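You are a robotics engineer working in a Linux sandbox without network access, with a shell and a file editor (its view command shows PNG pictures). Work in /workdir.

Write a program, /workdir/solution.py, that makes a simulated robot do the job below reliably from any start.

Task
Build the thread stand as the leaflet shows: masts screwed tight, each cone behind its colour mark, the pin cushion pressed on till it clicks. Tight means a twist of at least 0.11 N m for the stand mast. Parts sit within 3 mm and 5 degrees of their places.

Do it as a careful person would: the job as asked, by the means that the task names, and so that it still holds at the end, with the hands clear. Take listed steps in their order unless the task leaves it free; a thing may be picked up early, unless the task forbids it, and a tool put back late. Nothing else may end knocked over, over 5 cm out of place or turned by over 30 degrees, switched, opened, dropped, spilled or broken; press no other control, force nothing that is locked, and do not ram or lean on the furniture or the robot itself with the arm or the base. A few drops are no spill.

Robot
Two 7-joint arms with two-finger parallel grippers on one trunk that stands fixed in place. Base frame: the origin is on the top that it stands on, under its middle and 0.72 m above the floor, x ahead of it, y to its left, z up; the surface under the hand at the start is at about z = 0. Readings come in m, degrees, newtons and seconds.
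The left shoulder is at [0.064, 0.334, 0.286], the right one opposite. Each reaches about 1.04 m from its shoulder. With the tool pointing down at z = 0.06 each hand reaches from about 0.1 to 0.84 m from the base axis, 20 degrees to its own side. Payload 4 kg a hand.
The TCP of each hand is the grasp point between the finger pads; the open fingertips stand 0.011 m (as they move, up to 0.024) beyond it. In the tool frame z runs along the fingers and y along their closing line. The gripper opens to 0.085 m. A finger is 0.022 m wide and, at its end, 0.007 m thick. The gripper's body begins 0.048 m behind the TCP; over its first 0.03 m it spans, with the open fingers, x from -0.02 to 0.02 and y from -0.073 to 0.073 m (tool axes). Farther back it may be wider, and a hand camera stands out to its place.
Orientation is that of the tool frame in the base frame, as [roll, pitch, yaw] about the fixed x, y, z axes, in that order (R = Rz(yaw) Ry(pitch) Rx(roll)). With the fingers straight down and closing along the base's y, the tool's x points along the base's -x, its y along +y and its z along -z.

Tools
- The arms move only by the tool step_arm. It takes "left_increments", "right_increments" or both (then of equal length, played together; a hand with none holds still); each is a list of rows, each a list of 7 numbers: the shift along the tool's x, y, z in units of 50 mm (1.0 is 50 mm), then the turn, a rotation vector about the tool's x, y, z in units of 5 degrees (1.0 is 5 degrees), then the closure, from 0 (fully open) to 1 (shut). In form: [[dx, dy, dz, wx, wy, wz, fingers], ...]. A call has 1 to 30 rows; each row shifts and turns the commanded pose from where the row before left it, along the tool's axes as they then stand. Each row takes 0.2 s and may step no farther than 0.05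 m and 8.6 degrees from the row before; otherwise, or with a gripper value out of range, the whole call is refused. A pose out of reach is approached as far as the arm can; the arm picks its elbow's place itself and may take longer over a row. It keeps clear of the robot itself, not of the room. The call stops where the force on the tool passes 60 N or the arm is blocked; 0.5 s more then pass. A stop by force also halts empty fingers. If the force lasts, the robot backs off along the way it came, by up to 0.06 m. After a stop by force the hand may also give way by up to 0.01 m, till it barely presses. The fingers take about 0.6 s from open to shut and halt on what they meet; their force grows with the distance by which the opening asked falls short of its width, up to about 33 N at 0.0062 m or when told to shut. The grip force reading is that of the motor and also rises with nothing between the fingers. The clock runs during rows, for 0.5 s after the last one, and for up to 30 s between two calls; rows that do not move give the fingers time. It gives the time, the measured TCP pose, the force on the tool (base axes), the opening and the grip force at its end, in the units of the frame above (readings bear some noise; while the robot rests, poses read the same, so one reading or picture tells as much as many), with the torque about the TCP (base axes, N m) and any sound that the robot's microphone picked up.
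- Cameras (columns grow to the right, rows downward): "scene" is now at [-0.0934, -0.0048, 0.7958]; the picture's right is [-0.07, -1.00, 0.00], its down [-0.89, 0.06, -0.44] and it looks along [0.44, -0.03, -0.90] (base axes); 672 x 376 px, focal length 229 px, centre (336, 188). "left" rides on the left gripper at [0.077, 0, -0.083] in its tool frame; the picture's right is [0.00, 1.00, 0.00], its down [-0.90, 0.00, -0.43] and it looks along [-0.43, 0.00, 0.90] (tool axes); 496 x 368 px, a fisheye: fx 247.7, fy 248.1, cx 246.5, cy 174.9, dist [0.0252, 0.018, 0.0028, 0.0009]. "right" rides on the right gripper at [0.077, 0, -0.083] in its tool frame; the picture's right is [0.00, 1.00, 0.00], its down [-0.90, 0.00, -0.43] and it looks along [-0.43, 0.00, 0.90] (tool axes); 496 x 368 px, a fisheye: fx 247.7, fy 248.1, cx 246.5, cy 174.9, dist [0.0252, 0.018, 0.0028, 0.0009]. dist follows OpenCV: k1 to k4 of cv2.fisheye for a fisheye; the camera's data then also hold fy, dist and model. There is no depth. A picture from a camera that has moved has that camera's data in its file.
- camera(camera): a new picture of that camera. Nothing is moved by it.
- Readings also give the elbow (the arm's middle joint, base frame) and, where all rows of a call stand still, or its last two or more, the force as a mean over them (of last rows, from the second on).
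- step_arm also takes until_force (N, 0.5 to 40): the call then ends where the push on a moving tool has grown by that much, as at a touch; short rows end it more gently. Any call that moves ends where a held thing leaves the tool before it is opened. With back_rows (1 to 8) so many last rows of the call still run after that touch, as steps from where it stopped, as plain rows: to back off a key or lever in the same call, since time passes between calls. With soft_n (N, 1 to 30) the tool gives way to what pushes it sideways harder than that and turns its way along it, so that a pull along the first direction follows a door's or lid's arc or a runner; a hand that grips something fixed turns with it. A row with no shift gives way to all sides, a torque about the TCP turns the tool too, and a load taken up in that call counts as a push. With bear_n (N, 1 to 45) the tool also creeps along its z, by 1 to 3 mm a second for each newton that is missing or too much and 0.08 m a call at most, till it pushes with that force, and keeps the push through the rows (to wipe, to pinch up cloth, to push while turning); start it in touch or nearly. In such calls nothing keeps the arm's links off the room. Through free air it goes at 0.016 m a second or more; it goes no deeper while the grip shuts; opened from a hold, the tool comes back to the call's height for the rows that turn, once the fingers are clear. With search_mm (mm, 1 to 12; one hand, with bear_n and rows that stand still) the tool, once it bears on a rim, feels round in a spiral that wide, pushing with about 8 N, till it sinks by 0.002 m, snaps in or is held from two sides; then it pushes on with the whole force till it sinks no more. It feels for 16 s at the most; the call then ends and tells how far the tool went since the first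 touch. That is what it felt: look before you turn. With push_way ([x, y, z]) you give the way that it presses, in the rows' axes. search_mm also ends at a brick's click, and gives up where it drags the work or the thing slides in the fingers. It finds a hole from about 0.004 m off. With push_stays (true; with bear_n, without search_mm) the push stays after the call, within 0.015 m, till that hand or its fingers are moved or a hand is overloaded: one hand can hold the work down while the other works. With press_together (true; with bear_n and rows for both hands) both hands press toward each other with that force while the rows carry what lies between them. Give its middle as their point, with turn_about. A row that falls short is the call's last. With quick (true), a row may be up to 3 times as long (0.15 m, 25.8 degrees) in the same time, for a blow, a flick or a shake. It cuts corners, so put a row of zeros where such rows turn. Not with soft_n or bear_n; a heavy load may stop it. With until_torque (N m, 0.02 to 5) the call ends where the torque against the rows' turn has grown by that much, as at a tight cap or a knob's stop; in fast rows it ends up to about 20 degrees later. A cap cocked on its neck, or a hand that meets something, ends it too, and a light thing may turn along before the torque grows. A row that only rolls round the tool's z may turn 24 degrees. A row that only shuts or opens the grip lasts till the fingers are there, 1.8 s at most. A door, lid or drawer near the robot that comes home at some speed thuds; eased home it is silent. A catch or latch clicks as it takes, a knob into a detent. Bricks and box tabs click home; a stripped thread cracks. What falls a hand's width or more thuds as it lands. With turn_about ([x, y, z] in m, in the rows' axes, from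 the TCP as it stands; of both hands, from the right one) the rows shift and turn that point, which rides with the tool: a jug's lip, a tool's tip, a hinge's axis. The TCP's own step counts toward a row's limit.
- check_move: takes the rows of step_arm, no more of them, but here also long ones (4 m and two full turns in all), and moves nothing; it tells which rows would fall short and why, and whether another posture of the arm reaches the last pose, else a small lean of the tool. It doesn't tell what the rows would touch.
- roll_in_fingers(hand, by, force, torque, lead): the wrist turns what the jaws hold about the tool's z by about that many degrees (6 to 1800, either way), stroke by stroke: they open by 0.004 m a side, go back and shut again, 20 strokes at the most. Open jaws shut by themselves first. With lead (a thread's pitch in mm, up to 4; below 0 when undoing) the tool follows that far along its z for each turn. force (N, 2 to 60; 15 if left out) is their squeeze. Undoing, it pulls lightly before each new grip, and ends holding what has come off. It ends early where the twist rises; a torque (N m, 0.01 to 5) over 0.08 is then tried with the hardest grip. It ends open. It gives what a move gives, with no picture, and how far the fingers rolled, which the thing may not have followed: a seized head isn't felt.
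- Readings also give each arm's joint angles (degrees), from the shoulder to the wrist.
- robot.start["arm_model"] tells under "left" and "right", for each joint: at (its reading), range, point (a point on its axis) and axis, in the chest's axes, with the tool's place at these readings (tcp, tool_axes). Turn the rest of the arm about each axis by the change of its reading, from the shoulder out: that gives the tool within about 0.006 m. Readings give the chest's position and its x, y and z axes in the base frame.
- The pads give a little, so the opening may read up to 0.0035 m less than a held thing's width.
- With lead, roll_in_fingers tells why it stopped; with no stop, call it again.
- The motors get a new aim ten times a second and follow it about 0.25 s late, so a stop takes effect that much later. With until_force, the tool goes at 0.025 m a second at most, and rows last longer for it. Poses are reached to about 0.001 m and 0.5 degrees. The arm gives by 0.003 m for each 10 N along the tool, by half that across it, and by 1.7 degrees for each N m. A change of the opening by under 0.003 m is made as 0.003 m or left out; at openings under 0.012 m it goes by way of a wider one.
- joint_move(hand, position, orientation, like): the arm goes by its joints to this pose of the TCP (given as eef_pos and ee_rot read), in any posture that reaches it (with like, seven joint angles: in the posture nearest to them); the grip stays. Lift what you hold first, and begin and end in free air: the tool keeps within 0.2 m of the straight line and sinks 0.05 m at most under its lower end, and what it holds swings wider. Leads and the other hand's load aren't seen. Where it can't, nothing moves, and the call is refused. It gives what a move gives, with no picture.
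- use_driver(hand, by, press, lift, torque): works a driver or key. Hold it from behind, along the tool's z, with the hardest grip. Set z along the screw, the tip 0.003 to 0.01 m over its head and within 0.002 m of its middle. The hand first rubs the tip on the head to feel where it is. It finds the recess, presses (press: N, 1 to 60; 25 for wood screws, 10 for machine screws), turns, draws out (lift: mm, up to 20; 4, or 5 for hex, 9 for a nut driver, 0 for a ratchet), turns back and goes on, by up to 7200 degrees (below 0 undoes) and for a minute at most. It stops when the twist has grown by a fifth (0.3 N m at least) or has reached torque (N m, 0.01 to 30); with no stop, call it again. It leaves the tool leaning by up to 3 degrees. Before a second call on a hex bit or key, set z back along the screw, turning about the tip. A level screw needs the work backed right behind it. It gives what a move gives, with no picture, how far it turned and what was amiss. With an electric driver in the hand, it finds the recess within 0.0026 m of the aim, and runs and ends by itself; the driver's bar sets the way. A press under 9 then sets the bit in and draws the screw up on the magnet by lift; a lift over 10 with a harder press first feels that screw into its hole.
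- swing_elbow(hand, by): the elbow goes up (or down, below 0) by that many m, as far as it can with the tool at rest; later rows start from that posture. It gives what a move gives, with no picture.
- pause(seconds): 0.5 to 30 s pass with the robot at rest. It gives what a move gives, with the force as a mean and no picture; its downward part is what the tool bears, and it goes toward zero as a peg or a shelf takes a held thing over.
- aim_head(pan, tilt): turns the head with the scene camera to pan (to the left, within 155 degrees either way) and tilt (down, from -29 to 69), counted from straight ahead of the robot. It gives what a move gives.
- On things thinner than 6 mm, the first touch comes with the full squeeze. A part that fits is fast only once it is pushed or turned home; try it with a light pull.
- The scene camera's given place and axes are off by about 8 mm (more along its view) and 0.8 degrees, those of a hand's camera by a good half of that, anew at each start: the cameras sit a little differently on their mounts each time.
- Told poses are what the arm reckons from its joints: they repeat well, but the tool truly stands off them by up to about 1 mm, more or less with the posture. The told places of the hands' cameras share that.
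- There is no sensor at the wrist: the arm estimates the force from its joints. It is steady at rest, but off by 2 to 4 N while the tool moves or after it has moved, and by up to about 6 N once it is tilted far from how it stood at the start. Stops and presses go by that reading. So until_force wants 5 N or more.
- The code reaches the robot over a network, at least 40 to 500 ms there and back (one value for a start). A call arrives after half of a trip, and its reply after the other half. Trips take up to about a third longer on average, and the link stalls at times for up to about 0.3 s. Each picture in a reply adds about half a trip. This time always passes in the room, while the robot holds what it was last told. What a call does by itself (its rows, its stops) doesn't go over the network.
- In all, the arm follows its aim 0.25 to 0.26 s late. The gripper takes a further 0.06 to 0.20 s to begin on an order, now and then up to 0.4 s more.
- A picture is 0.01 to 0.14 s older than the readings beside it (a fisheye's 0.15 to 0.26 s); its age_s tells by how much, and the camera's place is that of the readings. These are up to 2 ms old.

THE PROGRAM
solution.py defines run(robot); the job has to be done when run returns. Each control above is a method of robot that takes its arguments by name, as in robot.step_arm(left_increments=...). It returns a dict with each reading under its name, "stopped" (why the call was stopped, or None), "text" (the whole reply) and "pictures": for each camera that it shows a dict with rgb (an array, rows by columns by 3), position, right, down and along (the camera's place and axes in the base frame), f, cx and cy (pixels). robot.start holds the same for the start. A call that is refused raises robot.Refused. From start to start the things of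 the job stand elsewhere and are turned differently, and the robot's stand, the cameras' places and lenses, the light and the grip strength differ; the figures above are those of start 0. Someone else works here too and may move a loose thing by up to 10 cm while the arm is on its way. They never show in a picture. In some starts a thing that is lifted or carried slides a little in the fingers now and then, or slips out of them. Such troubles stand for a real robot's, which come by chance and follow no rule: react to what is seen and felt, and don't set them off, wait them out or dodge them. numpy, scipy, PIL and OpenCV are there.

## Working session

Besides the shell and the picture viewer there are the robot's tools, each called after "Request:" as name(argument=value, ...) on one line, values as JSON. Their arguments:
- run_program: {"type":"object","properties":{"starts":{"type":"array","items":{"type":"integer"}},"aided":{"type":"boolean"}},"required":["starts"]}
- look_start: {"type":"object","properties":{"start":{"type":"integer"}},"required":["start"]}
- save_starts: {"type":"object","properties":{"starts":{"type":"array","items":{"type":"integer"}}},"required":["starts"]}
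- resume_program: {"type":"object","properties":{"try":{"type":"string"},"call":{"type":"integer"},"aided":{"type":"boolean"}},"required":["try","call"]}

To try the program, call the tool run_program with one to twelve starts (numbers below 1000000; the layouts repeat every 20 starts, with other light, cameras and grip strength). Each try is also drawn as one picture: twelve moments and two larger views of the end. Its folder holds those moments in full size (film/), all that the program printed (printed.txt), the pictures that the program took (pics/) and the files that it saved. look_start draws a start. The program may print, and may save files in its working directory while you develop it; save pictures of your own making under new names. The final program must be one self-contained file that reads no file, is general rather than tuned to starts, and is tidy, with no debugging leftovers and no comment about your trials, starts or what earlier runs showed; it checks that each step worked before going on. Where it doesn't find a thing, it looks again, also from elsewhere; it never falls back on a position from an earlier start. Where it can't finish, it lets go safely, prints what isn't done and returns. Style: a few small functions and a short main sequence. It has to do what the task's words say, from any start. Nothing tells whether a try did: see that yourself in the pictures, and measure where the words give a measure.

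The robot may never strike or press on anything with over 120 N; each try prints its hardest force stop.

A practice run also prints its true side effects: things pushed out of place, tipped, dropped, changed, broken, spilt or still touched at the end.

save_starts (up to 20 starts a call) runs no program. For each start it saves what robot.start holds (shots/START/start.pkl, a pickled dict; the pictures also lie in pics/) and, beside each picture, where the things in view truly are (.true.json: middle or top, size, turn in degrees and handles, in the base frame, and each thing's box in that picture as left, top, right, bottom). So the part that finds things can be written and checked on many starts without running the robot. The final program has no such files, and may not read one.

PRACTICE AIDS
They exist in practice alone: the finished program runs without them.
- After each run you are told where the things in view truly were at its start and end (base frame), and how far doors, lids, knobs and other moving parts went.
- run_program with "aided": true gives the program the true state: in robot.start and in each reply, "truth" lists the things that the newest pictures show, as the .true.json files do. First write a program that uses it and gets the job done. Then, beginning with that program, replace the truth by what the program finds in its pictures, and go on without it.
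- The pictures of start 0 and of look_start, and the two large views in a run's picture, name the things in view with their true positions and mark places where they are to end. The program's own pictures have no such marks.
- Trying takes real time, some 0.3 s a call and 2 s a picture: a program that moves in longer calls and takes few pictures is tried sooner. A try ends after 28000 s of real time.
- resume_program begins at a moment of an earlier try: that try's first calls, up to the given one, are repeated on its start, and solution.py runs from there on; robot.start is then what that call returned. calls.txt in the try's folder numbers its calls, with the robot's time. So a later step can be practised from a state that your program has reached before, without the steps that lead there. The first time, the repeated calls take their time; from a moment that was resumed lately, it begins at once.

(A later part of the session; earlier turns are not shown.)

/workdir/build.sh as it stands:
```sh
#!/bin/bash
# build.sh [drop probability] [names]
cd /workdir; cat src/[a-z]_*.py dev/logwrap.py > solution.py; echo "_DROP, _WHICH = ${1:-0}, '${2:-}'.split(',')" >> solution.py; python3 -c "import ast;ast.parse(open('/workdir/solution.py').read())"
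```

```bash
cd /workdir && cat src/f_job.py; cat dev/logwrap.py
```

```text
# ---------------------------------------------------------------- the work

OVERVIEW = ((0.33, 0.14, 0.28, 45), (0.42, 0.3, 0.26, 90), (0.26, 0.3, 0.26, 90), (0.28, 0.3, 0.28, 180),
            (0.42, 0.38, 0.28, 180), (0.33, 0.46, 0.33, 135))
OUTSKIRTS = ((0.22, 0.1, 0.3, 30), (0.3, 0.15, 0.33, 160), (0.45, 0.35, 0.33, 120), (0.3, 0.32, 0.33, 45),
             (0.35, 0.55, 0.33, 180), (0.2, 0.6, 0.33, 135))
RESTING, ASIDE = 25, 135
THREAD, TIGHT = 1680, 0.09


class Builder:
    """Does the steps of the job with both arms, one at a time."""

    def __init__(self, robot):
        self.robot, self.arms = robot, [Arm(robot, "left"), Arm(robot, "right")]
        self.table = Table(self.arms)

    def park(self, arm, bearing=RESTING):
        """Takes a hand out of the way, and unwinds its arm there."""
        if arm.parked != bearing:
            arm.travel(arm.rest(bearing), self.table.airspace())
            if arm.wound > 20:
                arm.jump(arm.rest(bearing))
            arm.parked = bearing

    def travel(self, arm, goal):
        """Takes a hand to a pose, once the other is out of its way."""
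        other = self.arms[arm is self.arms[0]]
        if arm.parked:
            self.park(arm)
        if other.parked != ASIDE:
            self.park(other)
        self.park(other, ASIDE if norm(goal[:2, 3] - other.shoulder[:2]) < 0.16 else RESTING)
        try:
            arm.travel(goal, self.table.airspace())
        except OutOfReach:
            self.park(arm)
            arm.travel(goal, self.table.airspace())

    def easiest(self, part, T, grasp):
        """The arm that best reaches a grasp on a pose, with any spin, and its tool's pose there."""
        judge = Judge(self.table, part)
        options = [(arm, *judge.best(arm, T, grasp)) for arm in self.arms]
        arm, cost, T = min(options, key=lambda option: option[1] + 2 * bool(option[0].parked))
        if cost == np.inf:
            raise Trouble(f"no hand has room over the {part.name}")
        return arm, T @ grasp

    # -------- looking

    def look(self, arm, spots):
        """Views from some places: x, y, z and the yaw toward the arm's own side."""
        views = []
        for x, y, z, yaw in spots:
            self.travel(arm, pose((x, y, z), yaw * arm.side * UP) @ DOWN)
            views.append(arm.view())
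        return views

    def round_base(self, arm):
        x, y = max(self.table.base[0, 3], 0.26), self.table.base[1, 3]
        return self.look(arm, [(x, y + shift * arm.side, z, yaw) for shift, z, yaw in
                               ((-0.05, 0.21, 200), (0.04, 0.23, 135), (-0.05, 0.21, 70), (0.04, 0.23, 5))])

    def overview(self, arm, spots):
        return self.look(arm, [(x, y * arm.side, z, yaw) for x, y, z, yaw in spots])

    def first_survey(self):
        """Calibrates the hands' cameras on the base, and finds the trays and the parts."""
        table, close, wide = self.table, [], []
        for arm in self.arms:
            arm.jump(arm.rest(RESTING))
            arm.parked = RESTING
        self.robot.aim_head(pan=0, tilt=64)
        scene = View(self.robot.camera(camera="scene")["pictures"]["scene"], np.zeros(6))
        middle = (abs(CELLS[..., 0] - 0.3) < 0.2) & (abs(CELLS[..., 1]) < 0.35)
        table.base = search(BASE, sum(BASE.rests, []), [scene], np.zeros(middle.shape), middle)[0][1]
        for arm in self.arms:
            close.append(self.round_base(arm))
            score, table.base = calibrate(close[-1], table.base)
            dbg('calibrated', arm.name, round(score, 2), arm.mount.round(4), table.base[:2, 3])
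            if score < 0.4:
                raise Trouble("the base is not found")
            wide.append(self.overview(arm, OVERVIEW))
        table.furnish(scene, close, wide)
        table.update(wide)

    def survey(self, thorough):
        """Looks the table over for where the base and the parts now are."""
        table = self.table
        if not table.parts:
            return self.first_survey()
        close, far, wide = zip(*[(self.round_base(arm), self.overview(arm, OUTSKIRTS * thorough), self.overview(arm, OVERVIEW))
                                 for arm in self.arms])
        views = sum(close, [])
        near = norm(CELLS - table.base[:3, 3]) < 0.15
        moved = find(BASE, views, np.zeros(near.shape), near)[1]
        moved = moved @ yawed(180 * (moved[:3, 0] @ table.base[:3, 0] < 0))
        table.base = max((refine(BASE, T, views) for T in (table.base, moved)), key=lambda T: agreement(BASE, T, views)[0])
        table.base = level(table.base)
        dbg('base', table.base[:2, 3], agreement(BASE, table.base, views).round(2))
        table.update([views for views in (far[0], wide[0], close[0], close[1], wide[1], far[1]) if views])

    def sight_base(self, view):
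        """The base's pose in a close view."""
        view = self.table.unhidden(view)
        base = fit(BASE, self.table.base, [view], (0.005, 0.005, 0.0015, 0.2, 0.2, 2), reaches=(10, 8, 6, 4, 3, 2, 2, 1.5, 1, 1))
        score = agreement(BASE, base, [view], by_paint=False)[0]
        dbg('   base', round(score, 2), ((base - self.table.base)[:3, 3] / MM).round(1))
        if score < 0.3:
            raise Trouble("the base is not where it was")
        self.table.base = level(base)
        return base

    def sight_loose(self, arm, part, views, turns=(0,)):
        """Corrects the pose of a loose part by close views; `turns` are the ways round that it may be."""
        views, fits = self.table.facing(views, part, part.T), []
        moves, middle = grid(*[np.arange(-12, 12.1) * MM] * 2, [0]), apply(part.T, part.shape.height / 2 * UP)
        for turn in turns:
            T = pose(middle, turn * UP) @ pose(-middle) @ part.T
            scores = agreement(part.looks, T, views, moves, False) * (1 - 10 * norm(moves))
            T = refine(part.looks, pose(moves[scores.argmax()]) @ T, views)
            fits.append((agreement(part.looks, T, views, by_paint=False)[0], T))
        score, T = max(fits, key=lambda entry: entry[0])
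        dbg('   sharpen', part.name, round(score, 2), ((T - part.T)[:3, 3] / MM).round(1), tilt_of(T[:3, 2]).round(1), [round(float(f[0]), 2) for f in fits])
        note('sharpen' if len(turns) == 1 else 'inspect', part, arm, T)
        if score < 0.22:
            self.table.miss(part)
        part.T = part.spun(T, part.T)

    def inspect(self, part):
        """Looks closely from above at a part that lies, for its exact place and for which end is which."""
        middle = apply(part.T, part.shape.height / 2 * UP)
        arm, T = self.easiest(part, pose(middle), pose((part.shape.radius + 0.05) * UP) @ DOWN)
        arm.grip(STROKE)
        views = []
        for shift in (-0.015, 0.015):
            self.travel(arm, T @ pose((0, shift, 0)))
            views.append(arm.view())
        self.sight_loose(arm, part, views, (0, 180))

    def sight_held(self, arm, part):
        """Looks at the held part and at the base; gives the part's seat, and the tool's pose that puts it there."""
        if arm.opening < part.width - 5 * MM:
            raise Gone(f"the {part.name} has slipped out of the fingers")
        view, start = arm.view(), arm.tool @ arm.hold
        reaches = (8, 6, 4, 3, 2, 2, 1.5, 1, 1)
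        T = fit(part.shape, start, [view], (0.0015, 0.0015, 0.004, 0.5, 2, 0.3), start, reaches=reaches)
        if abs((inverse(start) @ T)[2, 3]) < 2 * MM:
            T = fit(part.shape, start, [view], (0.0015, 0.0015, 0.0003, 0.5, 1, 0.3), start, reaches=reaches)
        base = self.sight_base(view.behind([apply(T, piece) for piece in part.shape.pieces]))
        seat = part.spun(pose(apply(base, part.seat[:3, 3])) @ yawed(turn_of(self.table.base)[2]), T)
        change = inverse(start) @ T
        dbg('   align', part.name, 'score', agreement(part.shape, T, [view], by_paint=False).round(2),
            'hold change', (change[:3, 3] / MM).round(1), turn_of(change).round(1), 'off', ((T - seat)[:3, 3] / MM).round(1), 'base z', round(base[2, 3] / MM, 1))
        note('align', part, arm, T, base)
        return seat @ inverse(T) @ arm.tool

    def sight_seated(self, arm, part):
        """Checks in a close view that a part sits in its place."""
        view = arm.view()
        seat = self.sight_base(view) @ part.seat
        views = self.table.facing([view], part, seat)
        T = fit(part.looks, seat, views, (0.002, 0.002, 0.003, 2, 2, 1))
        score = agreement(part.looks, T, views, by_paint=False)[0]
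        dbg('   check', part.name, round(score, 2), ((T - seat)[:3, 3] / MM).round(1), turn_of(T @ inverse(seat)).round(1))
        note('check', part, arm, T, self.table.base)
        if score < 0.2 or norm((T - seat)[:3, 3]) > 5 * MM:
            raise Trouble(f"the {part.name} does not sit in its place")

    # -------- handling

    def hover(self, arm, part, T, grasp):
        """Takes the open hand to just over a grasp on a part at this pose."""
        arm.grip(part.gape)
        rise = apply(T, part.shape.points)[:, 2].max() + 0.02 - apply(T @ grasp, hand(part.gape))[:, 2].min()
        self.travel(arm, lifted(T @ grasp, rise))
        return rise

    def straddle(self, arm, part, goal, rise):
        arm.move(lifted(goal, rise - 0.012))
        if arm.feel(goal, 5 * MM, 10) and (arm.tool - goal)[2, 3] > 2.5 * MM:
            raise Trouble(f"the fingers met something at the {part.name}")

    def pick(self, arm, part, grasp):
        if arm.wound > 60:
            self.park(arm)
        rise = self.hover(arm, part, part.T, grasp)
        self.sight_loose(arm, part, [arm.view()])
        self.straddle(arm, part, part.T @ grasp, rise)
        arm.grip(0)
        if abs(arm.opening - part.width) > 5 * MM:
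            raise Trouble(f"the fingers missed the {part.name}")
        arm.held, arm.hold = part, inverse(arm.tool) @ part.T
        arm.hold[1, 3] -= apply(arm.hold, grasp[2, 3] * UP)[1]
        part.T, part.racked = None, False
        arm.move(lifted(arm.aim, 0.03), 0.008)

    def release(self, arm):
        """Opens the hand, and takes it up clear of what it held."""
        part, arm.held = arm.held, None
        arm.grip(part.gape)
        self.withdraw(arm, part)

    def withdraw(self, arm, part):
        top = apply(self.table.where(part), part.shape.points)[:, 2].max()
        arm.move(lifted(arm.aim, top + 0.02 - apply(arm.aim, hand(arm.opening))[:, 2].min()))

    def over(self, arm, T, height):
        """Carries the held part to a height over a pose; gives the tool's pose with the part there."""
        cost, T = Judge(self.table, arm.held).best(arm, T, inverse(arm.hold))
        if cost == np.inf:
            raise Trouble(f"the hand has no room to put the {arm.held.name} there")
        self.travel(arm, lifted(T @ inverse(arm.hold), height))
        return T @ inverse(arm.hold)

    def put_down(self, arm, T):
        goal = self.over(arm, T, 0.025)
        arm.feel(lifted(goal, -3 * MM), 3 * MM, 6)
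        arm.held.T = goal @ arm.hold
        self.release(arm)

    def insert(self, arm, part):
        """Sets the held part on its seat, by sight and, where that falls short, by feel."""
        hover, slack = part.depth + 6 * MM, 0.45 * min(part.depth, 0.014)
        self.over(arm, self.table.base @ part.seat, hover + 0.025)
        goal = self.sight_held(arm, part)
        for attempt in range(3):
            arm.move(lifted(goal, hover))
            goal = self.sight_held(arm, part)
            arm.move(lifted(goal, hover - 2 * MM))
            arm.feel(lifted(goal, -5 * MM), 2 * MM, 6)
            dbg('   insert', part.name, 'short', round((arm.tool - goal)[2, 3] / MM, 1), ((arm.tool - goal)[:2, 3] / MM).round(1), arm.force)
            if (arm.tool - goal)[2, 3] > slack and attempt:
                arm.grope(3 * MM * attempt)
                arm.feel(lifted(arm.aim, -(arm.tool - goal)[2, 3] - 5 * MM), 2 * MM, 6)
                dbg('   groped', part.name, 'short', round((arm.tool - goal)[2, 3] / MM, 1), ((arm.tool - goal)[:2, 3] / MM).round(1), arm.force)
            arm.view(); note('inserted', part, arm, arm.tool @ arm.hold)
            if (arm.tool - goal)[2, 3] < slack:
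                part.placed = True
                self.release(arm)
                return self.sight_seated(arm, part)
            arm.move(lifted(arm.aim, (goal - arm.aim)[2, 3] + hover), 0.008)
        raise Trouble(f"the {part.name} does not go on its seat")

    def screw(self, part):
        """Turns a mast down its stud, stroke by stroke, till the twist shows that it is tight."""
        judge, options = Judge(self.table, part), []
        for arm in self.arms:
            costs = [judge.cost(arm, self.table.where(part) @ yawed(spin) @ part.grasp(0)) for spin in part.spins]
            for first, count in itertools.product(range(36), (12, 9, 6)):
                options.append((max(costs[first - k] for k in range(count + 1)) + 18 / count + bool(arm.parked),
                                arm, yawed(10 * first) @ part.grasp(0), 10 * count))
        cost, arm, grasp, stroke = min(options, key=lambda option: option[0])
        dbg('   screw', arm.name, stroke, cost)
        if cost == np.inf:
            raise Trouble("no hand has room to turn the mast")
        rise = self.hover(arm, part, self.table.where(part), grasp)
        self.sight_seated(arm, part)
        start, twists = self.table.where(part) @ grasp, []
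        self.straddle(arm, part, start, rise)
        for turned in range(stroke, 2 * THREAD, stroke):
            arm.closure = 1.0
            arm.glide([start] * 5 + line(start, start @ yawed(stroke), 0.01))
            twist = arm.twist
            arm.grip(part.width + 8 * MM)
            twists.append(twist - arm.twist)
            dbg('   stroke', turned, round(twist - arm.twist, 3))
            if turned > THREAD and np.mean(twists[-3:]) > TIGHT:
                break
            arm.move(start)
        else:
            raise Trouble("the mast does not get tight")
        part.seat[2, 3] = BASE.height
        arm.grip(part.gape)
        self.withdraw(arm, part)
        self.sight_seated(arm, part)

    def press(self, part):
        """Presses the pin cushion with the shut fingers, harder and harder, till it clicks."""
        arm, top = self.easiest(part, self.table.where(part), pose((part.shape.height + fingertip(0)) * UP) @ DOWN)
        arm.grip(0)
        self.travel(arm, lifted(top, 0.02))
        arm.feel(lifted(top, -0.01), 2 * MM, 6)
        for _ in range(16):
            if "snap" in arm.heard or norm(arm.force) > 52 or arm.follow([lifted(arm.aim, -2.5 * MM)]):
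                break
            dbg('   press', arm.tool[2, 3], arm.force, arm.heard)
        arm.move(lifted(arm.aim, 0.06))
        arm.grip(part.gape)
        self.sight_seated(arm, part)
        if not any("snap" in arm.heard for arm in self.arms):
            raise Trouble("the pin cushion does not click")

    def fetch(self, part):
        """Takes a part in a grasp with which it can go on its seat; if need be, it is first put down another way."""
        if part.T is None:
            raise Trouble(f"the {part.name} is not found")
        if lies(part.T):
            self.inspect(part)
        for _ in range(4):
            arm, part.T, grasp, stop = Judge(self.table, part).plan(self.arms)
            self.pick(arm, part, grasp)
            if stop is None:
                return arm
            self.put_down(arm, stop)
        raise Trouble(f"no grasp takes the {part.name} to its seat")

    def install(self, part):
        dbg('== ', part.name)
        if not part.placed:
            for arm in self.arms:
                arm.heard = ""
            self.insert(self.fetch(part), part)
        if part.shape is MAST:
            self.screw(part)
        if part.shape is CUSHION:
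            self.press(part)
        part.done = True

    def let_go(self):
        """Gets both hands free and clear: what they hold is put down."""
        for arm in self.arms:
            part = arm.held
            if part and arm.opening < part.width - 5 * MM:
                arm.held, part.placed = None, norm((arm.tool @ arm.hold - self.table.base @ part.seat)[:2, 3]) < 0.02
            if arm.held:
                judge = Judge(self.table, part)
                self.put_down(arm, min(self.table.spots(part.shape), key=lambda T: judge.best(arm, T, inverse(arm.hold))[0]))
            elif not arm.parked:
                arm.grip(min(arm.opening + 0.015, STROKE))
                arm.move(lifted(arm.aim, max(0.2 - arm.aim[2, 3], 0)))
            self.park(arm)
            arm.grip(STROKE)

    def attempt(self, step, *arguments):
        """Tries a step and tells whether it worked; a pose that gave trouble is shunned from then on."""
        try:
            step(*arguments)
            return True
        except (Trouble, self.robot.Refused) as trouble:
            print("Trouble:", trouble)
            for arm in self.arms:
                if not arm.parked and not isinstance(trouble, Gone):
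                    arm.shunned.append(arm.goal)
            return False

    def to_do(self):
        return [part for part in self.table.parts if not part.done]


def run(robot):
    builder, setbacks = Builder(robot), 0
    for _ in range(40):
        if builder.attempt(builder.survey, setbacks > 2):
            if not builder.to_do():
                return print("The thread stand is built.")
            for part in builder.to_do():
                if not builder.attempt(builder.install, part):
                    break
                setbacks = 0
        setbacks += 1
        builder.attempt(builder.let_go)
        if setbacks > 6:
            break
    print("Not done:", ", ".join(part.name for part in builder.to_do()) or "the whole stand")


# ---- development wrapper
import pickle as _pickle, time as _time
_run = run
_out = open('dev.txt', 'w')
_print = print
def dbg(*a, **k): _print(*a, file=_out, flush=True, **k)
def print(*a): _print(*a); dbg(*a)
_notes = []
def note(what, part, arm, T, base=None):
    _notes.append(dict(what=what, name=part.name, arm=arm.name, T=T.copy(), base=None if base is None else base.copy(), seat=part.seat.copy(), tool=arm.tool.copy(), mount=arm.mount.copy(), i=len(_p.log) - 1))
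_rng = np.random.default_rng(int(_time.time() * 1000) % 100000)
_dropped = []
def _drop(s, k):
    key = next(iter(k)); h = key.split('_')[0]; rows = k[key]; arm = [a for a in _B.arms if a.name == h][0]
    if not arm.held or len(k) > 1 or arm.held in _dropped or len(rows) < 12 or norm(np.sum(rows, 0)[:2]) < 1.5: return
    if not any(x in arm.held.name for x in _WHICH): return
    _dropped.append(arm.held)
    if _rng.random() > _DROP: return
    n = int(_rng.integers(4, len(rows) - 3)); c = max(1 - (arm.held.width + 0.02) / STROKE, 0)
    s._r.step_arm(**{key: rows[:n] + [r[:6] + [c] for r in rows[n:n + 3]]})
    r = dict(s._r.step_arm(**{key: [[0] * 6 + [1.0]]}))
    r['stopped'] = 'the held thing left the tool'; r['text'] += '\nINJECTED: the held thing left the tool'
    return r
_surveys = []
_update, _view = Table.update, Arm.view
def _new_view(self):
    v = _view(self); v.i = len(_p.log) - 1; return v
def _new_update(self, sights):
    _surveys.append(dict(sights=[[(v.i, v.mount.copy()) for v in vs] for vs in sights], base=self.base.copy(), trays=[T for _, T in self.trays], racks=[T for _, T in self.racks],
                         clutter=np.float16(self.clutter), parts=[(p.name, p.T, p.racked, p.placed, p.done, p.seat.copy()) for p in self.parts]))
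    _update(self, sights)
Table.update, Arm.view = _new_update, _new_view
_init = Builder.__init__
def _new_init(self, robot):
    global _B
    _B = self; _init(self, robot)
Builder.__init__ = _new_init
class _Proxy:
    def __init__(s, robot):
        s._r, s.start, s.Refused, s.log, s.n = robot, robot.start, robot.Refused, [('start', {}, robot.start)], 0
    def __getattr__(s, name):
        def call(**k):
            t = _time.time()
            try:
                r = _drop(s, k) if name == 'step_arm' and _DROP else None
                r = r or getattr(s._r, name)(**k)
            except s.Refused as e:
                s.log.append((name, k, str(e))); dbg('   # REFUSED', name, e); raise
            s.n += 1
            s.log.append((name, k, dict(r)))
            h = k.get('hand') or ('left' if 'left_increments' in k else 'right' if 'right_increments' in k else None)
            keys = ('clock', 'left_', 'right_', 'chest', 'head pan', 'stopped', 'left joints', 'right joints')
            extra = [l for l in r['text'].split('\n') if l and not l.startswith(keys)]
            if h and name != 'check_move':
                dbg('   #%d %s %s t=%s %s %s F%s T%s o=%s g=%s j=%s %s %s %s (%.1fs)' % (s.n, name, h, r.get('clock'), r.get(h + '_eef_pos'), r.get(h + '_ee_rot'), r.get(h + '_ft_force'), r.get(h + '_ft_torque'), r.get(h + '_opening'), r.get(h + '_gripper_force'), [round(j) for j in r.get(h + '_joint angles', [])], {a: (b if 'incr' not in a else len(b)) for a, b in k.items() if a not in ('hand', 'like')}, r['stopped'] or '', extra or '', _time.time() - t))
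            else:
                dbg('   #%d %s %s %s (%.1fs)' % (s.n, name, k.get('camera', ''), extra if name != 'camera' else '', _time.time() - t))
            return r
        return call
def run(robot):
    global _p
    p = _p = _Proxy(robot)
    try:
        _run(p)
    finally:
        for _, _, r in p.log:
            if isinstance(r, dict) and r.get('pictures'):
                r['pictures'] = {n: dict(c, rgb=cv2.imencode('.png', np.ascontiguousarray(c['rgb']))[1]) for n, c in r['pictures'].items()}
        _pickle.dump([(a, b, c if isinstance(c, str) else dict(c)) for a, b, c in p.log], open('log.pkl', 'wb'))
        _pickle.dump(_surveys, open('surveys.pkl', 'wb'))
        _pickle.dump(_notes, open('notes.pkl', 'wb'))
```

```bash
cd /workdir && ./build.sh && python3 dev/names.py; cat dev/sum.py; cat dev/nv.py; cat dev/rs.py; cat dev/sub.py
```

```text
unused []
never read ['call', 'half']
"""one line per part"""
import sys,re
for d in sys.argv[1:]:
    print('#####',d); line=''
    for l in open('/workdir/runs/'+d+'/dev.txt'):
        l=l.rstrip(); w=l.split()
        if l.startswith('   #') or not w or w[0] in('option','align','base','still'): continue
        l=re.sub(r'\s+',' ',l).replace('[ ','[').replace(' ]',']').replace('. ',' ').replace('.]',']')
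        if w[0]=='==': print(line); line=l[3:]+':'; name=l[3:].strip()
        elif w[0]=='stroke': line+=' %d'%round(100*float(w[2]))
        elif w[0]=='plan': line+=' <%s %s%s %s>'%(w[1][0],w[2],' via '+w[4] if w[4]!='0' else '',w[5])
        elif w[0]=='sharpen': line+=' S'+l.split(name)[1].split(']')[0]+']'+(l[l.rindex('['):] if ',' in l else '')
        elif w[0] in('insert','groped'): line+=' '+w[0][0].upper()+re.search(r'short (\S+)',l).group(1)
        elif w[0]=='check': line+=' C'+l.split(name)[1].split(']')[0]+']'
        elif w[0]=='screw': line+=' screw %s %s %.1f'%(w[1],w[2],float(w[3]))
        elif w[0]=='press': line+=' P%s'%(l.split(']')[0].split()[-1])+('!' if 'snap' in l else '')
        elif w[0]=='found' and line=='' : print(' '.join(l.split('[')[0].split()[1:]),end='; ')
        elif w[0]=='calibrated': print(*w[1:3],end='; ')
        else: line+='\n  '+l if line else ''; print(l[:60]) if not line else None
    print(line)
"""nv.py RUN what name [size scale cols max] : overlays of notes"""
import sys; from v import *
def shape_of(n):
    return {'mast':MAST,'spindle':SPINDLE,'cone holder':HOLDER,'thimble':THIMBLE,'pin cushion':CUSHION,'guide bar':BAR}.get(n) or CONES[n.split()[0]]
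def load(d):
    L=log(d) if False else pickle.load(open(d+'/log.pkl','rb')); N=pickle.load(open(d+'/notes.pkl','rb'))
    return L,N
def view_at(L,n):
    i=n['i']
    while L[i][0]!='camera': i-=1
    h=L[i][1]['camera']; p=dict(L[i][2]['pictures'][h]); p['rgb']=cv2.imdecode(p['rgb'],1)
    j=i
    while isinstance(L[j][2],str) or 'left_eef_pos' not in L[j][2]: j-=1
    v=View(p,n['mount'].copy()); v.tool=toolpose(L[j][2],h); v.opening=L[j][2][h+'_opening']
    w=v.behind([apply(v.tool,b) for b in fingers(v.opening)]); w.truth=L[i][2].get('truth',[]); w.i=i
    return w
if __name__=='__main__':
    a=sys.argv; size,scale,cols,mx=[int(x) for x in (a[4:]+['100','3','4','8'][len(a[4:]):])]
    ims=[]
    for d in a[1].split(','):
        L,N=load('/workdir/runs/'+d)
        for n in N:
            if n['what'] in a[2].split(',') and any(x in n['name'] for x in a[3].split(',')):
                v=view_at(L,n); s=shape_of(n['name']); c=apply(n['T'],s.height/2*UP)
                im=overlay(v,[(s,n['T'])],scale,c,size); cv2.putText(im,'%d %s'%(v.i,n['what']),(3,12),0,0.4,(0,255,255)); ims.append(im)
    tile(ims[:mx],cols)
"""rebuild the first survey from a log"""
from nv import *
import re
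class Rb:
    def __init__(s,L): s.start=L[0][2]
def first(d):
    L,N=load('/workdir/runs/'+d); txt=open('/workdir/runs/'+d+'/dev.txt').read()
    M={h:np.array([float(x) for x in re.search(r'calibrated %s \S+ \[([^\]]*)\]'%h,txt).group(1).split()]) for h in('left','right')}
    V={'left':[],'right':[],'scene':[]}
    for i,(n,k,r) in enumerate(L):
        if n=='camera':
            h=k['camera']
            if h=='scene':
                p=dict(r['pictures'][h]); p['rgb']=cv2.imdecode(p['rgb'],1); V[h].append(View(p,np.zeros(6)))
            elif len(V[h])<10: V[h].append(view_at(L,dict(i=i,mount=M[h])))
        if len(V['right'])==10: break
    arms=[Arm(Rb(L),h) for h in('left','right')]; t=Table(arms)
    b=[x for x in L[0][2]['truth'] if x['name']=='thread stand base'][0] if 'truth' in L[0][2] else None
    t.base=[n['base'] for n in N if n['base'] is not None][0]; t.base=level(t.base)
    return L,N,V,t,arms,M
def later(L,M,start,n=10):
    V={'left':[],'right':[]}
    for i in range(start,len(L)):
        if L[i][0]=='camera':
            h=L[i][1]['camera']
            if len(V[h])<n: V[h].append(view_at(L,dict(i=i,mount=M[h])))
            if len(V['right'])==n: break
    return [V['left'][4:],V['left'][:4],V['right'][:4],V['right'][4:]]
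def true_of(sights,name):
    out={}
    for vs in sights:
        for v in vs:
            for t in v.truth:
                if t['name']==name: out[tuple(t['centre'])]=t
    return list(out.values())
def slips(L): return [i for i,(n,k,r) in enumerate(L) if isinstance(r,dict) and 'left the tool' in r.get('text','')]
def sub(p, pairs):
    p='/workdir/src/'+p
    s=open(p).read()
    for a,b in pairs:
        assert s.count(a)==1,(p,a,s.count(a))
        s=s.replace(a,b)
    open(p,'w').write(s)
def cut(p, start, end, new):
    p='/workdir/src/'+p
    s=open(p).read(); assert s.count(start)==1,(start,s.count(start)); i=s.index(start); j=s.index(end,i+1) if end else len(s)
    open(p,'w').write(s[:i]+new+s[j:])
```

Request:
run_program(starts=[20,1,2,3,5,6], aided=true)

```text
start 20: the program ran to its end; ended at 1656 s after 773 calls; force stops 0; side effects: none; picture: runs/017_start20/film.png
truly, at the start (base frame, m): thread stand base middle [0.275, -0.197, 0.018], turned -177.0 degrees; spindle middle [0.22, 0.245, 0.038], turned 90.0 degrees; cone holder middle [0.198, 0.189, 0.024], turned 165.0 degrees; twist cone middle [0.355, -0.49, 0.041], turned 90.0 degrees; spindle middle [0.29, 0.245, 0.038], turned 90.0 degrees; cone holder middle [0.292, 0.144, 0.024], turned -9.0 degrees; twist cone middle [0.425, -0.41, 0.041], turned 162.0 degrees; spindle middle [0.36, 0.245, 0.038], turned 90.0 degrees; cone holder middle [0.363, 0.172, 0.024], turned 90.0 degrees; twist cone middle [0.435, -0.49, 0.041], turned 90.0 degrees; spindle middle [0.43, 0.245, 0.038], turned 90.0 degrees; cone holder middle [0.466, 0.186, 0.024], turned -131.0 degrees; twist cone middle [0.355, -0.415, 0.041], turned 90.0 degrees; thread guide bar middle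 [0.325, 0.087, 0.019], turned 0.0 degrees; thimble middle [0.225, -0.487, 0.02], turned 14.0 degrees; stand mast middle [0.435, -0.345, 0.077], turned 90.0 degrees
truly, at the end (base frame, m): thread stand base middle [0.275, -0.197, 0.018], turned -177.0 degrees; cone holder middle [0.167, -0.202, 0.036], turned -82.0 degrees; twist cone middle [0.355, -0.49, 0.041], turned 90.0 degrees; spindle middle [0.311, -0.195, 0.036], turned -40.0 degrees; cone holder middle [0.238, -0.199, 0.036], turned 4.0 degrees; twist cone middle [0.425, -0.41, 0.041], turned 162.0 degrees; spindle middle [0.239, -0.199, 0.036], turned 122.0 degrees; cone holder middle [0.383, -0.193, 0.036], turned 143.0 degrees; twist cone middle [0.435, -0.49, 0.041], turned 90.0 degrees; spindle middle [0.167, -0.202, 0.036], turned 133.0 degrees; cone holder middle [0.311, -0.196, 0.036], turned 163.0 degrees; twist cone middle [0.355, -0.415, 0.041], turned 90.0 degrees; thread guide bar middle [0.325, 0.087, 0.019], turned 0.0 degrees; thimble middle [0.262, -0.426, 0.017], turned -50.0 degrees; stand mast middle [0.158, -0.263, 0.089], turned -172.0 degrees; stand mast middle [0.398, -0.251, 0.089], turned 103.0 degrees
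Trouble: the thimble has slipped out of the fingers
Trouble: no hand can take the thimble to its seat
Trouble: no hand can take the thimble to its seat
Trouble: no hand can take the thimble to its seat
Trouble: no hand can take the thimble to its seat
Trouble: no hand can take the thimble to its seat
Trouble: no hand can take the thimble to its seat
Not done: thimble, pin cushion, blue cone, red cone, cream cone, green cone, guide bar

start 1: the program ran to its end; ended at 1241 s after 589 calls; force stops 0; side effects: none; picture: runs/017_start1/film.png
truly, at the start (base frame, m): thread stand base middle [0.245, -0.085, 0.018], turned 23.0 degrees; spindle middle [0.22, 0.295, 0.038], turned 90.0 degrees; cone holder middle [0.189, 0.211, 0.024], turned 175.0 degrees; twist cone middle [0.336, -0.43, 0.041], turned 88.0 degrees; spindle middle [0.29, 0.295, 0.038], turned 90.0 degrees; cone holder middle [0.287, 0.222, 0.024], turned 90.0 degrees; twist cone middle [0.419, -0.359, 0.041], turned 88.0 degrees; spindle middle [0.36, 0.295, 0.038], turned 90.0 degrees; cone holder middle [0.385, 0.246, 0.024], turned -57.0 degrees; twist cone middle [0.416, -0.434, 0.041], turned 88.0 degrees; spindle middle [0.43, 0.295, 0.038], turned 90.0 degrees; cone holder middle [0.489, 0.233, 0.021], turned 82.0 degrees; twist cone middle [0.352, -0.362, 0.041], turned -165.0 degrees; thread guide bar middle [0.325, 0.137, 0.019], turned 0.0 degrees; thimble middle [0.174, -0.417, 0.02], turned -20.0 degrees; stand mast middle [0.422, -0.289, 0.077], turned 88.0 degrees
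truly, at the end (base frame, m): thread stand base middle [0.245, -0.085, 0.018], turned 22.0 degrees; cone holder middle [0.279, -0.071, 0.036], turned 87.0 degrees; twist cone middle [0.146, -0.126, 0.058], turned -169.0 degrees; cone holder middle [0.146, -0.126, 0.036], turned 111.0 degrees; twist cone middle [0.213, -0.099, 0.058], turned 90.0 degrees; cone holder middle [0.213, -0.099, 0.036], turned 25.0 degrees; twist cone middle [0.28, -0.07, 0.058], turned 121.0 degrees; cone holder middle [0.346, -0.044, 0.036], turned -70.0 degrees; twist cone middle [0.346, -0.045, 0.058], turned 168.0 degrees; thread guide bar middle [0.222, -0.03, 0.148], turned 23.0 degrees; thimble middle [0.334, -0.112, 0.032], turned -39.0 degrees; stand mast middle [0.333, 0.016, 0.089], turned 130.0 degrees; stand mast middle [0.111, -0.075, 0.089], turned 80.0 degrees; pin cushion middle [0.201, -0.166, 0.035], turned 99.0 degrees; pressing cloth middle [0.294, 0.501, 0.024], its own corners [[0.284, 0.48, 0.017], [0.22, 0.605, 0.011], [0.257, 0.588, 0.03], [0.432, 0.398, 0.001]], 28% lying open; cone board middle [0.309, -0.361, 0.01], turned -93.0 degrees
Trouble: the cone holder has slipped out of the fingers
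The thread stand is built.

start 2: the program ran to its end; ended at 1063 s after 510 calls; force stops 0; side effects: none; picture: runs/017_start2/film.png
truly, at the start (base frame, m): thread stand base middle [0.335, 0.062, 0.018], turned -15.0 degrees; spindle middle [0.252, 0.39, 0.038], turned 89.0 degrees; cone holder middle [0.104, 0.43, 0.016], turned 139.0 degrees; twist cone middle [0.393, -0.333, 0.041], turned 86.0 degrees; spindle middle [0.322, 0.39, 0.038], turned 89.0 degrees; cone holder middle [0.318, 0.317, 0.024], turned 89.0 degrees; twist cone middle [0.478, -0.263, 0.041], turned 86.0 degrees; spindle middle [0.392, 0.389, 0.038], turned 89.0 degrees; cone holder middle [0.411, 0.308, 0.024], turned 110.0 degrees; twist cone middle [0.473, -0.338, 0.041], turned 86.0 degrees; spindle middle [0.462, 0.388, 0.038], turned 89.0 degrees; cone holder middle [0.483, 0.33, 0.024], turned 80.0 degrees; twist cone middle [0.398, -0.258, 0.041], turned 86.0 degrees; thread guide bar middle [0.355, 0.231, 0.019], turned -1.0 degrees; thimble middle [0.32, -0.153, 0.02], turned -64.0 degrees; stand mast middle [0.483, -0.194, 0.077], turned 86.0 degrees
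truly, at the end (base frame, m): thread stand base middle [0.335, 0.062, 0.018], turned -15.0 degrees; cone holder middle [0.44, 0.033, 0.036], turned -15.0 degrees; twist cone middle [0.232, 0.09, 0.058], turned 70.0 degrees; cone holder middle [0.231, 0.09, 0.036], turned 73.0 degrees; twist cone middle [0.302, 0.073, 0.058], turned 161.0 degrees; cone holder middle [0.37, 0.052, 0.036], turned 113.0 degrees; twist cone middle [0.372, 0.052, 0.058], turned 61.0 degrees; cone holder middle [0.301, 0.072, 0.036], turned 2.0 degrees; twist cone middle [0.44, 0.032, 0.058], turned 0.0 degrees; thread guide bar middle [0.35, 0.121, 0.148], turned -15.0 degrees; thimble middle [0.39, -0.013, 0.032], turned -59.0 degrees; stand mast middle [0.234, 0.152, 0.089], turned 140.0 degrees; stand mast middle [0.466, 0.089, 0.089], turned 131.0 degrees; pin cushion middle [0.25, 0.025, 0.035], turned 30.0 degrees; beige shorts middle [0.366, -0.574, 0.038], its own corners (two of the hem, then the upper outer ends) [[0.376, -0.528, 0.005], [0.246, -0.537, 0.005], [0.248, -0.642, 0.01], [0.396, -0.667, 0.006]], the middle of its top edge [0.29, -0.594, 0.005], 18% lying open; work basket middle [0.345, -0.58, 0.045], turned 0.0 degrees
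The thread stand is built.

start 3: the program ran to its end; ended at 1829 s after 715 calls; force stops 0; side effects: none; picture: runs/017_start3/film.png
truly, at the start (base frame, m): thread stand base middle [0.258, -0.092, 0.018], turned -162.0 degrees; spindle middle [0.22, 0.295, 0.038], turned 90.0 degrees; cone holder middle [0.212, 0.222, 0.024], turned 90.0 degrees; twist cone middle [0.348, -0.428, 0.041], turned 90.0 degrees; spindle middle [0.29, 0.295, 0.038], turned 90.0 degrees; cone holder middle [0.287, 0.222, 0.024], turned 90.0 degrees; twist cone middle [0.428, -0.353, 0.041], turned 90.0 degrees; spindle middle [0.36, 0.295, 0.038], turned 90.0 degrees; cone holder middle [0.433, 0.191, 0.024], turned -152.0 degrees; twist cone middle [0.428, -0.428, 0.041], turned 90.0 degrees; spindle middle [0.43, 0.295, 0.038], turned 90.0 degrees; cone holder middle [0.485, 0.331, 0.021], turned -26.0 degrees; twist cone middle [0.348, -0.353, 0.041], turned 90.0 degrees; thread guide bar middle [0.325, 0.137, 0.019], turned 0.0 degrees; thimble middle [0.261, -0.417, 0.02], turned -164.0 degrees; stand mast middle [0.428, -0.283, 0.077], turned 90.0 degrees
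truly, at the end (base frame, m): thread stand base middle [0.258, -0.092, 0.018], turned -162.0 degrees; spindle middle [0.36, -0.058, 0.036], turned 169.0 degrees; cone holder middle [0.212, 0.222, 0.024], turned 90.0 degrees; twist cone middle [0.348, -0.428, 0.041], turned 90.0 degrees; spindle middle [0.286, -0.071, 0.024], turned -131.0 degrees; cone holder middle [0.287, 0.222, 0.024], turned 90.0 degrees; twist cone middle [0.428, -0.353, 0.041], turned 90.0 degrees; spindle middle [0.223, -0.103, 0.036], turned 98.0 degrees; cone holder middle [0.433, 0.191, 0.024], turned -152.0 degrees; twist cone middle [0.428, -0.428, 0.041], turned 90.0 degrees; spindle middle [0.289, 0.038, 0.004], turned 172.0 degrees; cone holder middle [0.485, 0.331, 0.021], turned -26.0 degrees; twist cone middle [0.348, -0.353, 0.041], turned 90.0 degrees; thread guide bar middle [0.325, 0.137, 0.019], turned 0.0 degrees; thimble middle [0.261, -0.417, 0.02], turned -164.0 degrees; stand mast middle [0.163, -0.187, 0.089], turned 158.0 degrees
Trouble: the spindle has slipped out of the fingers
Trouble: the spindle has slipped out of the fingers
Trouble: no hand has room over the spindle
Trouble: no hand has room over the spindle
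Trouble: no hand has room over the spindle
Trouble: no hand has room over the spindle
Trouble: no hand has room over the spindle
Trouble: no hand has room over the spindle
Not done: spindle, cone holder, cone holder, cone holder, cone holder, thimble, pin cushion, blue cone, red cone, cream cone, green cone, guide bar

start 5: the program ran to its end; ended at 1225 s after 515 calls; force stops 0; side effects: none; picture: runs/017_start5/film.png
truly, at the start (base frame, m): thread stand base middle [0.354, -0.061, 0.018], turned -173.0 degrees; spindle middle [0.27, 0.295, 0.038], turned 90.0 degrees; cone holder middle [0.213, 0.297, 0.021], turned -56.0 degrees; twist cone middle [0.405, -0.44, 0.041], turned 90.0 degrees; spindle middle [0.34, 0.295, 0.038], turned 90.0 degrees; cone holder middle [0.273, 0.216, 0.024], turned -2.0 degrees; twist cone middle [0.485, -0.365, 0.041], turned 90.0 degrees; spindle middle [0.41, 0.295, 0.038], turned 90.0 degrees; cone holder middle [0.413, 0.222, 0.024], turned 90.0 degrees; twist cone middle [0.485, -0.44, 0.041], turned 90.0 degrees; spindle middle [0.48, 0.295, 0.038], turned 90.0 degrees; cone holder middle [0.532, 0.326, 0.022], turned 54.0 degrees; twist cone middle [0.42, -0.371, 0.041], turned 140.0 degrees; thread guide bar middle [0.375, 0.137, 0.019], turned 0.0 degrees; thimble middle [0.334, -0.261, 0.02], turned 155.0 degrees; stand mast middle [0.485, -0.295, 0.077], turned 90.0 degrees
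truly, at the end (base frame, m): thread stand base middle [0.353, -0.061, 0.018], turned -173.0 degrees; cone holder middle [0.319, -0.065, 0.036], turned -14.0 degrees; twist cone middle [0.461, -0.046, 0.058], turned -54.0 degrees; cone holder middle [0.389, -0.056, 0.036], turned -128.0 degrees; twist cone middle [0.389, -0.056, 0.058], turned 77.0 degrees; cone holder middle [0.461, -0.047, 0.036], turned 176.0 degrees; twist cone middle [0.319, -0.066, 0.058], turned 97.0 degrees; cone holder middle [0.247, -0.073, 0.036], turned -132.0 degrees; twist cone middle [0.247, -0.073, 0.058], turned -172.0 degrees; thread guide bar middle [0.36, -0.12, 0.148], turned 7.0 degrees; thimble middle [0.275, -0.012, 0.032], turned -168.0 degrees; stand mast middle [0.241, -0.135, 0.089], turned 127.0 degrees; stand mast middle [0.479, -0.106, 0.089], turned 107.0 degrees; pin cushion middle [0.418, 0.005, 0.035], turned 167.0 degrees; pressing cloth middle [0.344, 0.501, 0.024], its own corners [[0.334, 0.48, 0.017], [0.27, 0.605, 0.011], [0.307, 0.588, 0.03], [0.482, 0.398, 0.001]], 28% lying open; cone board middle [0.375, -0.369, 0.01], turned -90.0 degrees
The thread stand is built.

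start 6: the program ran to its end; ended at 1201 s after 533 calls; force stops 0; side effects: none; picture: runs/017_start6/film.png
truly, at the start (base frame, m): thread stand base middle [0.305, -0.054, 0.018], turned -19.0 degrees; spindle middle [0.22, 0.345, 0.038], turned 90.0 degrees; cone holder middle [0.169, 0.251, 0.023], turned -56.0 degrees; twist cone middle [0.355, -0.39, 0.041], turned 90.0 degrees; spindle middle [0.29, 0.345, 0.038], turned 90.0 degrees; cone holder middle [0.287, 0.272, 0.024], turned 90.0 degrees; twist cone middle [0.427, -0.329, 0.041], turned 100.0 degrees; spindle middle [0.36, 0.345, 0.038], turned 90.0 degrees; cone holder middle [0.163, 0.34, 0.021], turned 62.0 degrees; twist cone middle [0.435, -0.39, 0.041], turned 90.0 degrees; spindle middle [0.43, 0.345, 0.038], turned 90.0 degrees; cone holder middle [0.397, 0.275, 0.024], turned 11.0 degrees; twist cone middle [0.355, -0.315, 0.041], turned 90.0 degrees; thread guide bar middle [0.325, 0.187, 0.019], turned 0.0 degrees; thimble middle [0.201, -0.25, 0.02], turned 65.0 degrees; stand mast middle [0.435, -0.245, 0.077], turned 90.0 degrees
truly, at the end (base frame, m): thread stand base middle [0.304, -0.054, 0.018], turned -18.0 degrees; spindle middle [0.22, 0.345, 0.038], turned 90.0 degrees; cone holder middle [0.169, 0.251, 0.023], turned -56.0 degrees; twist cone middle [0.351, -0.388, 0.041], turned 89.0 degrees; spindle middle [0.29, 0.345, 0.038], turned 90.0 degrees; cone holder middle [0.287, 0.272, 0.024], turned 90.0 degrees; twist cone middle [0.424, -0.328, 0.041], turned 99.0 degrees; spindle middle [0.36, 0.345, 0.038], turned 90.0 degrees; cone holder middle [0.163, 0.34, 0.021], turned 62.0 degrees; twist cone middle [0.431, -0.389, 0.041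], turned 89.0 degrees; spindle middle [0.43, 0.345, 0.038], turned 90.0 degrees; cone holder middle [0.397, 0.275, 0.024], turned 11.0 degrees; twist cone middle [0.352, -0.313, 0.041], turned 89.0 degrees; thread guide bar middle [0.325, 0.187, 0.019], turned 0.0 degrees; thimble middle [0.199, -0.246, 0.02], turned 65.0 degrees; stand mast middle [0.209, 0.041, 0.089], turned 152.0 degrees
Trouble: the mast has slipped out of the fingers
Trouble: the base is not where it was
Trouble: no hand has room over the mast
Trouble: no hand has room over the mast
Trouble: no hand has room over the mast
Trouble: no hand has room over the mast
Trouble: no hand has room over the mast
Not done: mast, spindle, spindle, spindle, spindle, cone holder, cone holder, cone holder, cone holder, thimble, pin cushion, blue cone, red cone, cream cone, green cone, guide bar
```

```bash
cd /workdir && python3 dev/sum.py 017_start20 017_start3 017_start6 | uniq | cut -c1-260
```

```text
##### 017_start20
left 0.71; right 0.74; guide bar 0.46; cone holder 0.51; cone holder 0.5; cone holder 0.5; cone holder 0.48; blue cone 0.51; red cone 0.47; cream cone 0.48; green cone 0.46; pin cushion 0.4; mast 0.41; mast 0.36; thimble 0.55; 
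mast: <r 0 0.4> S 0.62 [0.3 -0.1 -0.2] I0.9 C 0.6 [-0.3 -0.5 -0] screw right 120 1.6 C 0.52 [-0.1 -0.3 0.2] 3 1 -2 1 -2 5 8 -1 2 -7 3 11 31 27 24 C 0.54 [-0.1 0.4 -1.2]
mast: <r -20 2.4> S 0.54 [0.7 -0.5 -0.1] I1.8 C 0.55 [-0.1 -0.4 0.2] screw left 60 16.2 C 0.5 [-0.2 -0.7 -0.1] -20 8 -18 -2 -3 -4 -11 16 -3 -17 -1 -6 -1 -3 5 -26 -2 0 3 -3 5 -12 -8 7 28 28 33 33 39 C 0.55 [-0.5 -0.3 -1.4]
spindle: <l -20 3.0> S 0.44 [-2.8 0.8 -0] I5.9 C 0.56 [-0.3 0.2 -0.5]
spindle: <l -10 1.8> S 0.56 [-1.6 -0.2 -0] I12.7 I-0.1 C 0.5 [-0.5 -0.2 0.4]
spindle: <l -10 1.4> S 0.53 [-2.2 -0.5 0] I-0.7 C 0.66 [-0 0.1 -0.7]
spindle: <l -20 3.0> S 0.56 [-2.4 -1.1 -0] I0.0 C 0.64 [0.2 0.1 -0.2]
cone holder: <l -10 2.7> S 0.7 [-1.6 -0.4 0.1] I-0.2 C 0.57 [0.3 -0.5 0.3]
cone holder: <l 0 0.9> S 0.72 [-0.7 -0.3 0.2] I-0.1 C 0.47 [0.1 -0.2 0.3]
cone holder: <l -10 1.7> S 0.71 [-1.2 -0 0.2] I-0.1 C 0.52 [-0.1 -0.1 0.6]
cone holder: <l -20 3.3> S 0.6 [-2 0.7 0.4] I0.4 C 0.57 [0.4 0.6 0.6]
thimble: <r -20 2.4> S 0.82 [1.8 -0.6 0.1]
  Trouble: the thimble has slipped out of the fingers
  found thimble 0.43 [0.3824 -0.4817 0.0195] [0 0 0]
thimble:
  Trouble: no hand can take the thimble to its seat
thimble:
  Trouble: no hand can take the thimble to its seat
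thimble:
  Trouble: no hand can take the thimble to its seat
thimble:
  Trouble: no hand can take the thimble to its seat
thimble:
  Trouble: no hand can take the thimble to its seat
thimble:
  Trouble: no hand can take the thimble to its seat
  Not done: thimble, pin cushion, blue cone, red cone, cream cone, green cone, guide bar
##### 017_start3
left 0.72; right 0.73; guide bar 0.59; cone holder 0.53; cone holder 0.52; cone holder 0.5; cone holder 0.42; blue cone 0.54; red cone 0.48; cream cone 0.43; green cone 0.45; pin cushion 0.57; mast 0.48; mast 0.45; thimble 0.57; 
mast: <r 0 0.4> S 0.59 [-0.1 -0.2 -0.1] I1.0 C 0.6 [-0.5 -0.6 -0.8] screw right 120 1.6 C 0.45 [0.3 -1.1 -0.4] 3 2 -9 5 -6 8 -2 13 6 -5 16 17 24 38 13 C 0.57 [-0.7 -0.1 -1.6]
mast: <r -10 1.0> S 0.54 [0.1 0.2 -0.2] I1.2 C 0.57 [-0.1 -0.5 -0.2] screw left 120 3.3 C 0.57 [-0.2 -0.8 -1] -3 -1 -2 -2 -3 -2 -1 -2 2 -1 -3 8 11 8 22 C 0.58 [-0.1 1 -2.6]
spindle: <l -20 3.9> S 0.5 [-0.4 -0.7 -0] I0.5 C 0.62 [0 0 -0.4]
spindle: <l -10 1.9> S 0.59 [-0.7 0 -0]
  Trouble: the spindle has slipped out of the fingers
  found spindle 0.35 [0.302 -0.0551 0.0236] [-82 -16 0]
spindle: S 0.53 [-2.2 -7.2 -0][0.53, 0.5] <r 30 11.4> S 0.34 [-2.9 6 0] I19.9 I19.2 G14.3 I13.9 G-4.1 C 0.38 [0.4 -0.2 -0.2]
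spindle: <l -10 1.4> S 0.62 [-0.6 -0.7 -0] I0.2 C 0.63 [0.1 0 -0.6]
spindle: <l -20 3.5> S 0.62 [-0.5 -0.6 -0.1]
  Trouble: the spindle has slipped out of the fingers
  found spindle 0.3 [0.4022 0.3909 0.0041] [-20 -88 0]
spindle:
  Trouble: no hand has room over the spindle
spindle:
  Trouble: no hand has room over the spindle
spindle:
  Trouble: no hand has room over the spindle
spindle:
  Trouble: no hand has room over the spindle
spindle:
  Trouble: no hand has room over the spindle
spindle:
  Trouble: no hand has room over the spindle
  Not done: spindle, cone holder, cone holder, cone holder, cone holder, thimble, pin cushion, blue cone, red cone, cream cone, green cone, guide bar
##### 017_start6
left 0.73; right 0.73; guide bar 0.6; cone holder 0.55; cone holder 0.54; cone holder 0.52; cone holder 0.5; blue cone 0.54; red cone 0.52; cream cone 0.47; green cone 0.53; pin cushion 0.54; mast 0.47; mast 0.36; thimble 0.46; 
mast: <r 0 0.5> S 0.56 [-0.5 -0.2 -0.1] I-0.1 C 0.61 [-0.1 -1.1 -1.5] screw right 120 1.8 C 0.57 [0.5 -0.4 -0.8] 0 -2 -8 8 -4 1 3 1 3 1 3 38 34 38 44 C 0.59 [-0.6 -0 -1.2]
mast: <r 0 0.3> S 0.62 [-0.4 -0.3 -0.2]
  Trouble: the mast has slipped out of the fingers
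  found mast 0.43 [0.3937 0.0622 0.0205] [-98 24 0]
mast: S 0.49 [-1.7 0.2 -0][0.49, 0.18] <l 80 21.2> S 0.55 [2 -1.4 -0]
  Trouble: the base is not where it was
mast:
  Trouble: no hand has room over the mast
mast:
  Trouble: no hand has room over the mast
mast:
  Trouble: no hand has room over the mast
mast:
  Trouble: no hand has room over the mast
mast:
  Trouble: no hand has room over the mast
  Not done: mast, spindle, spindle, spindle, spindle, cone holder, cone holder, cone holder, cone holder, thimble, pin cushion, blue cone, red cone, cream cone, green cone, guide bar
```

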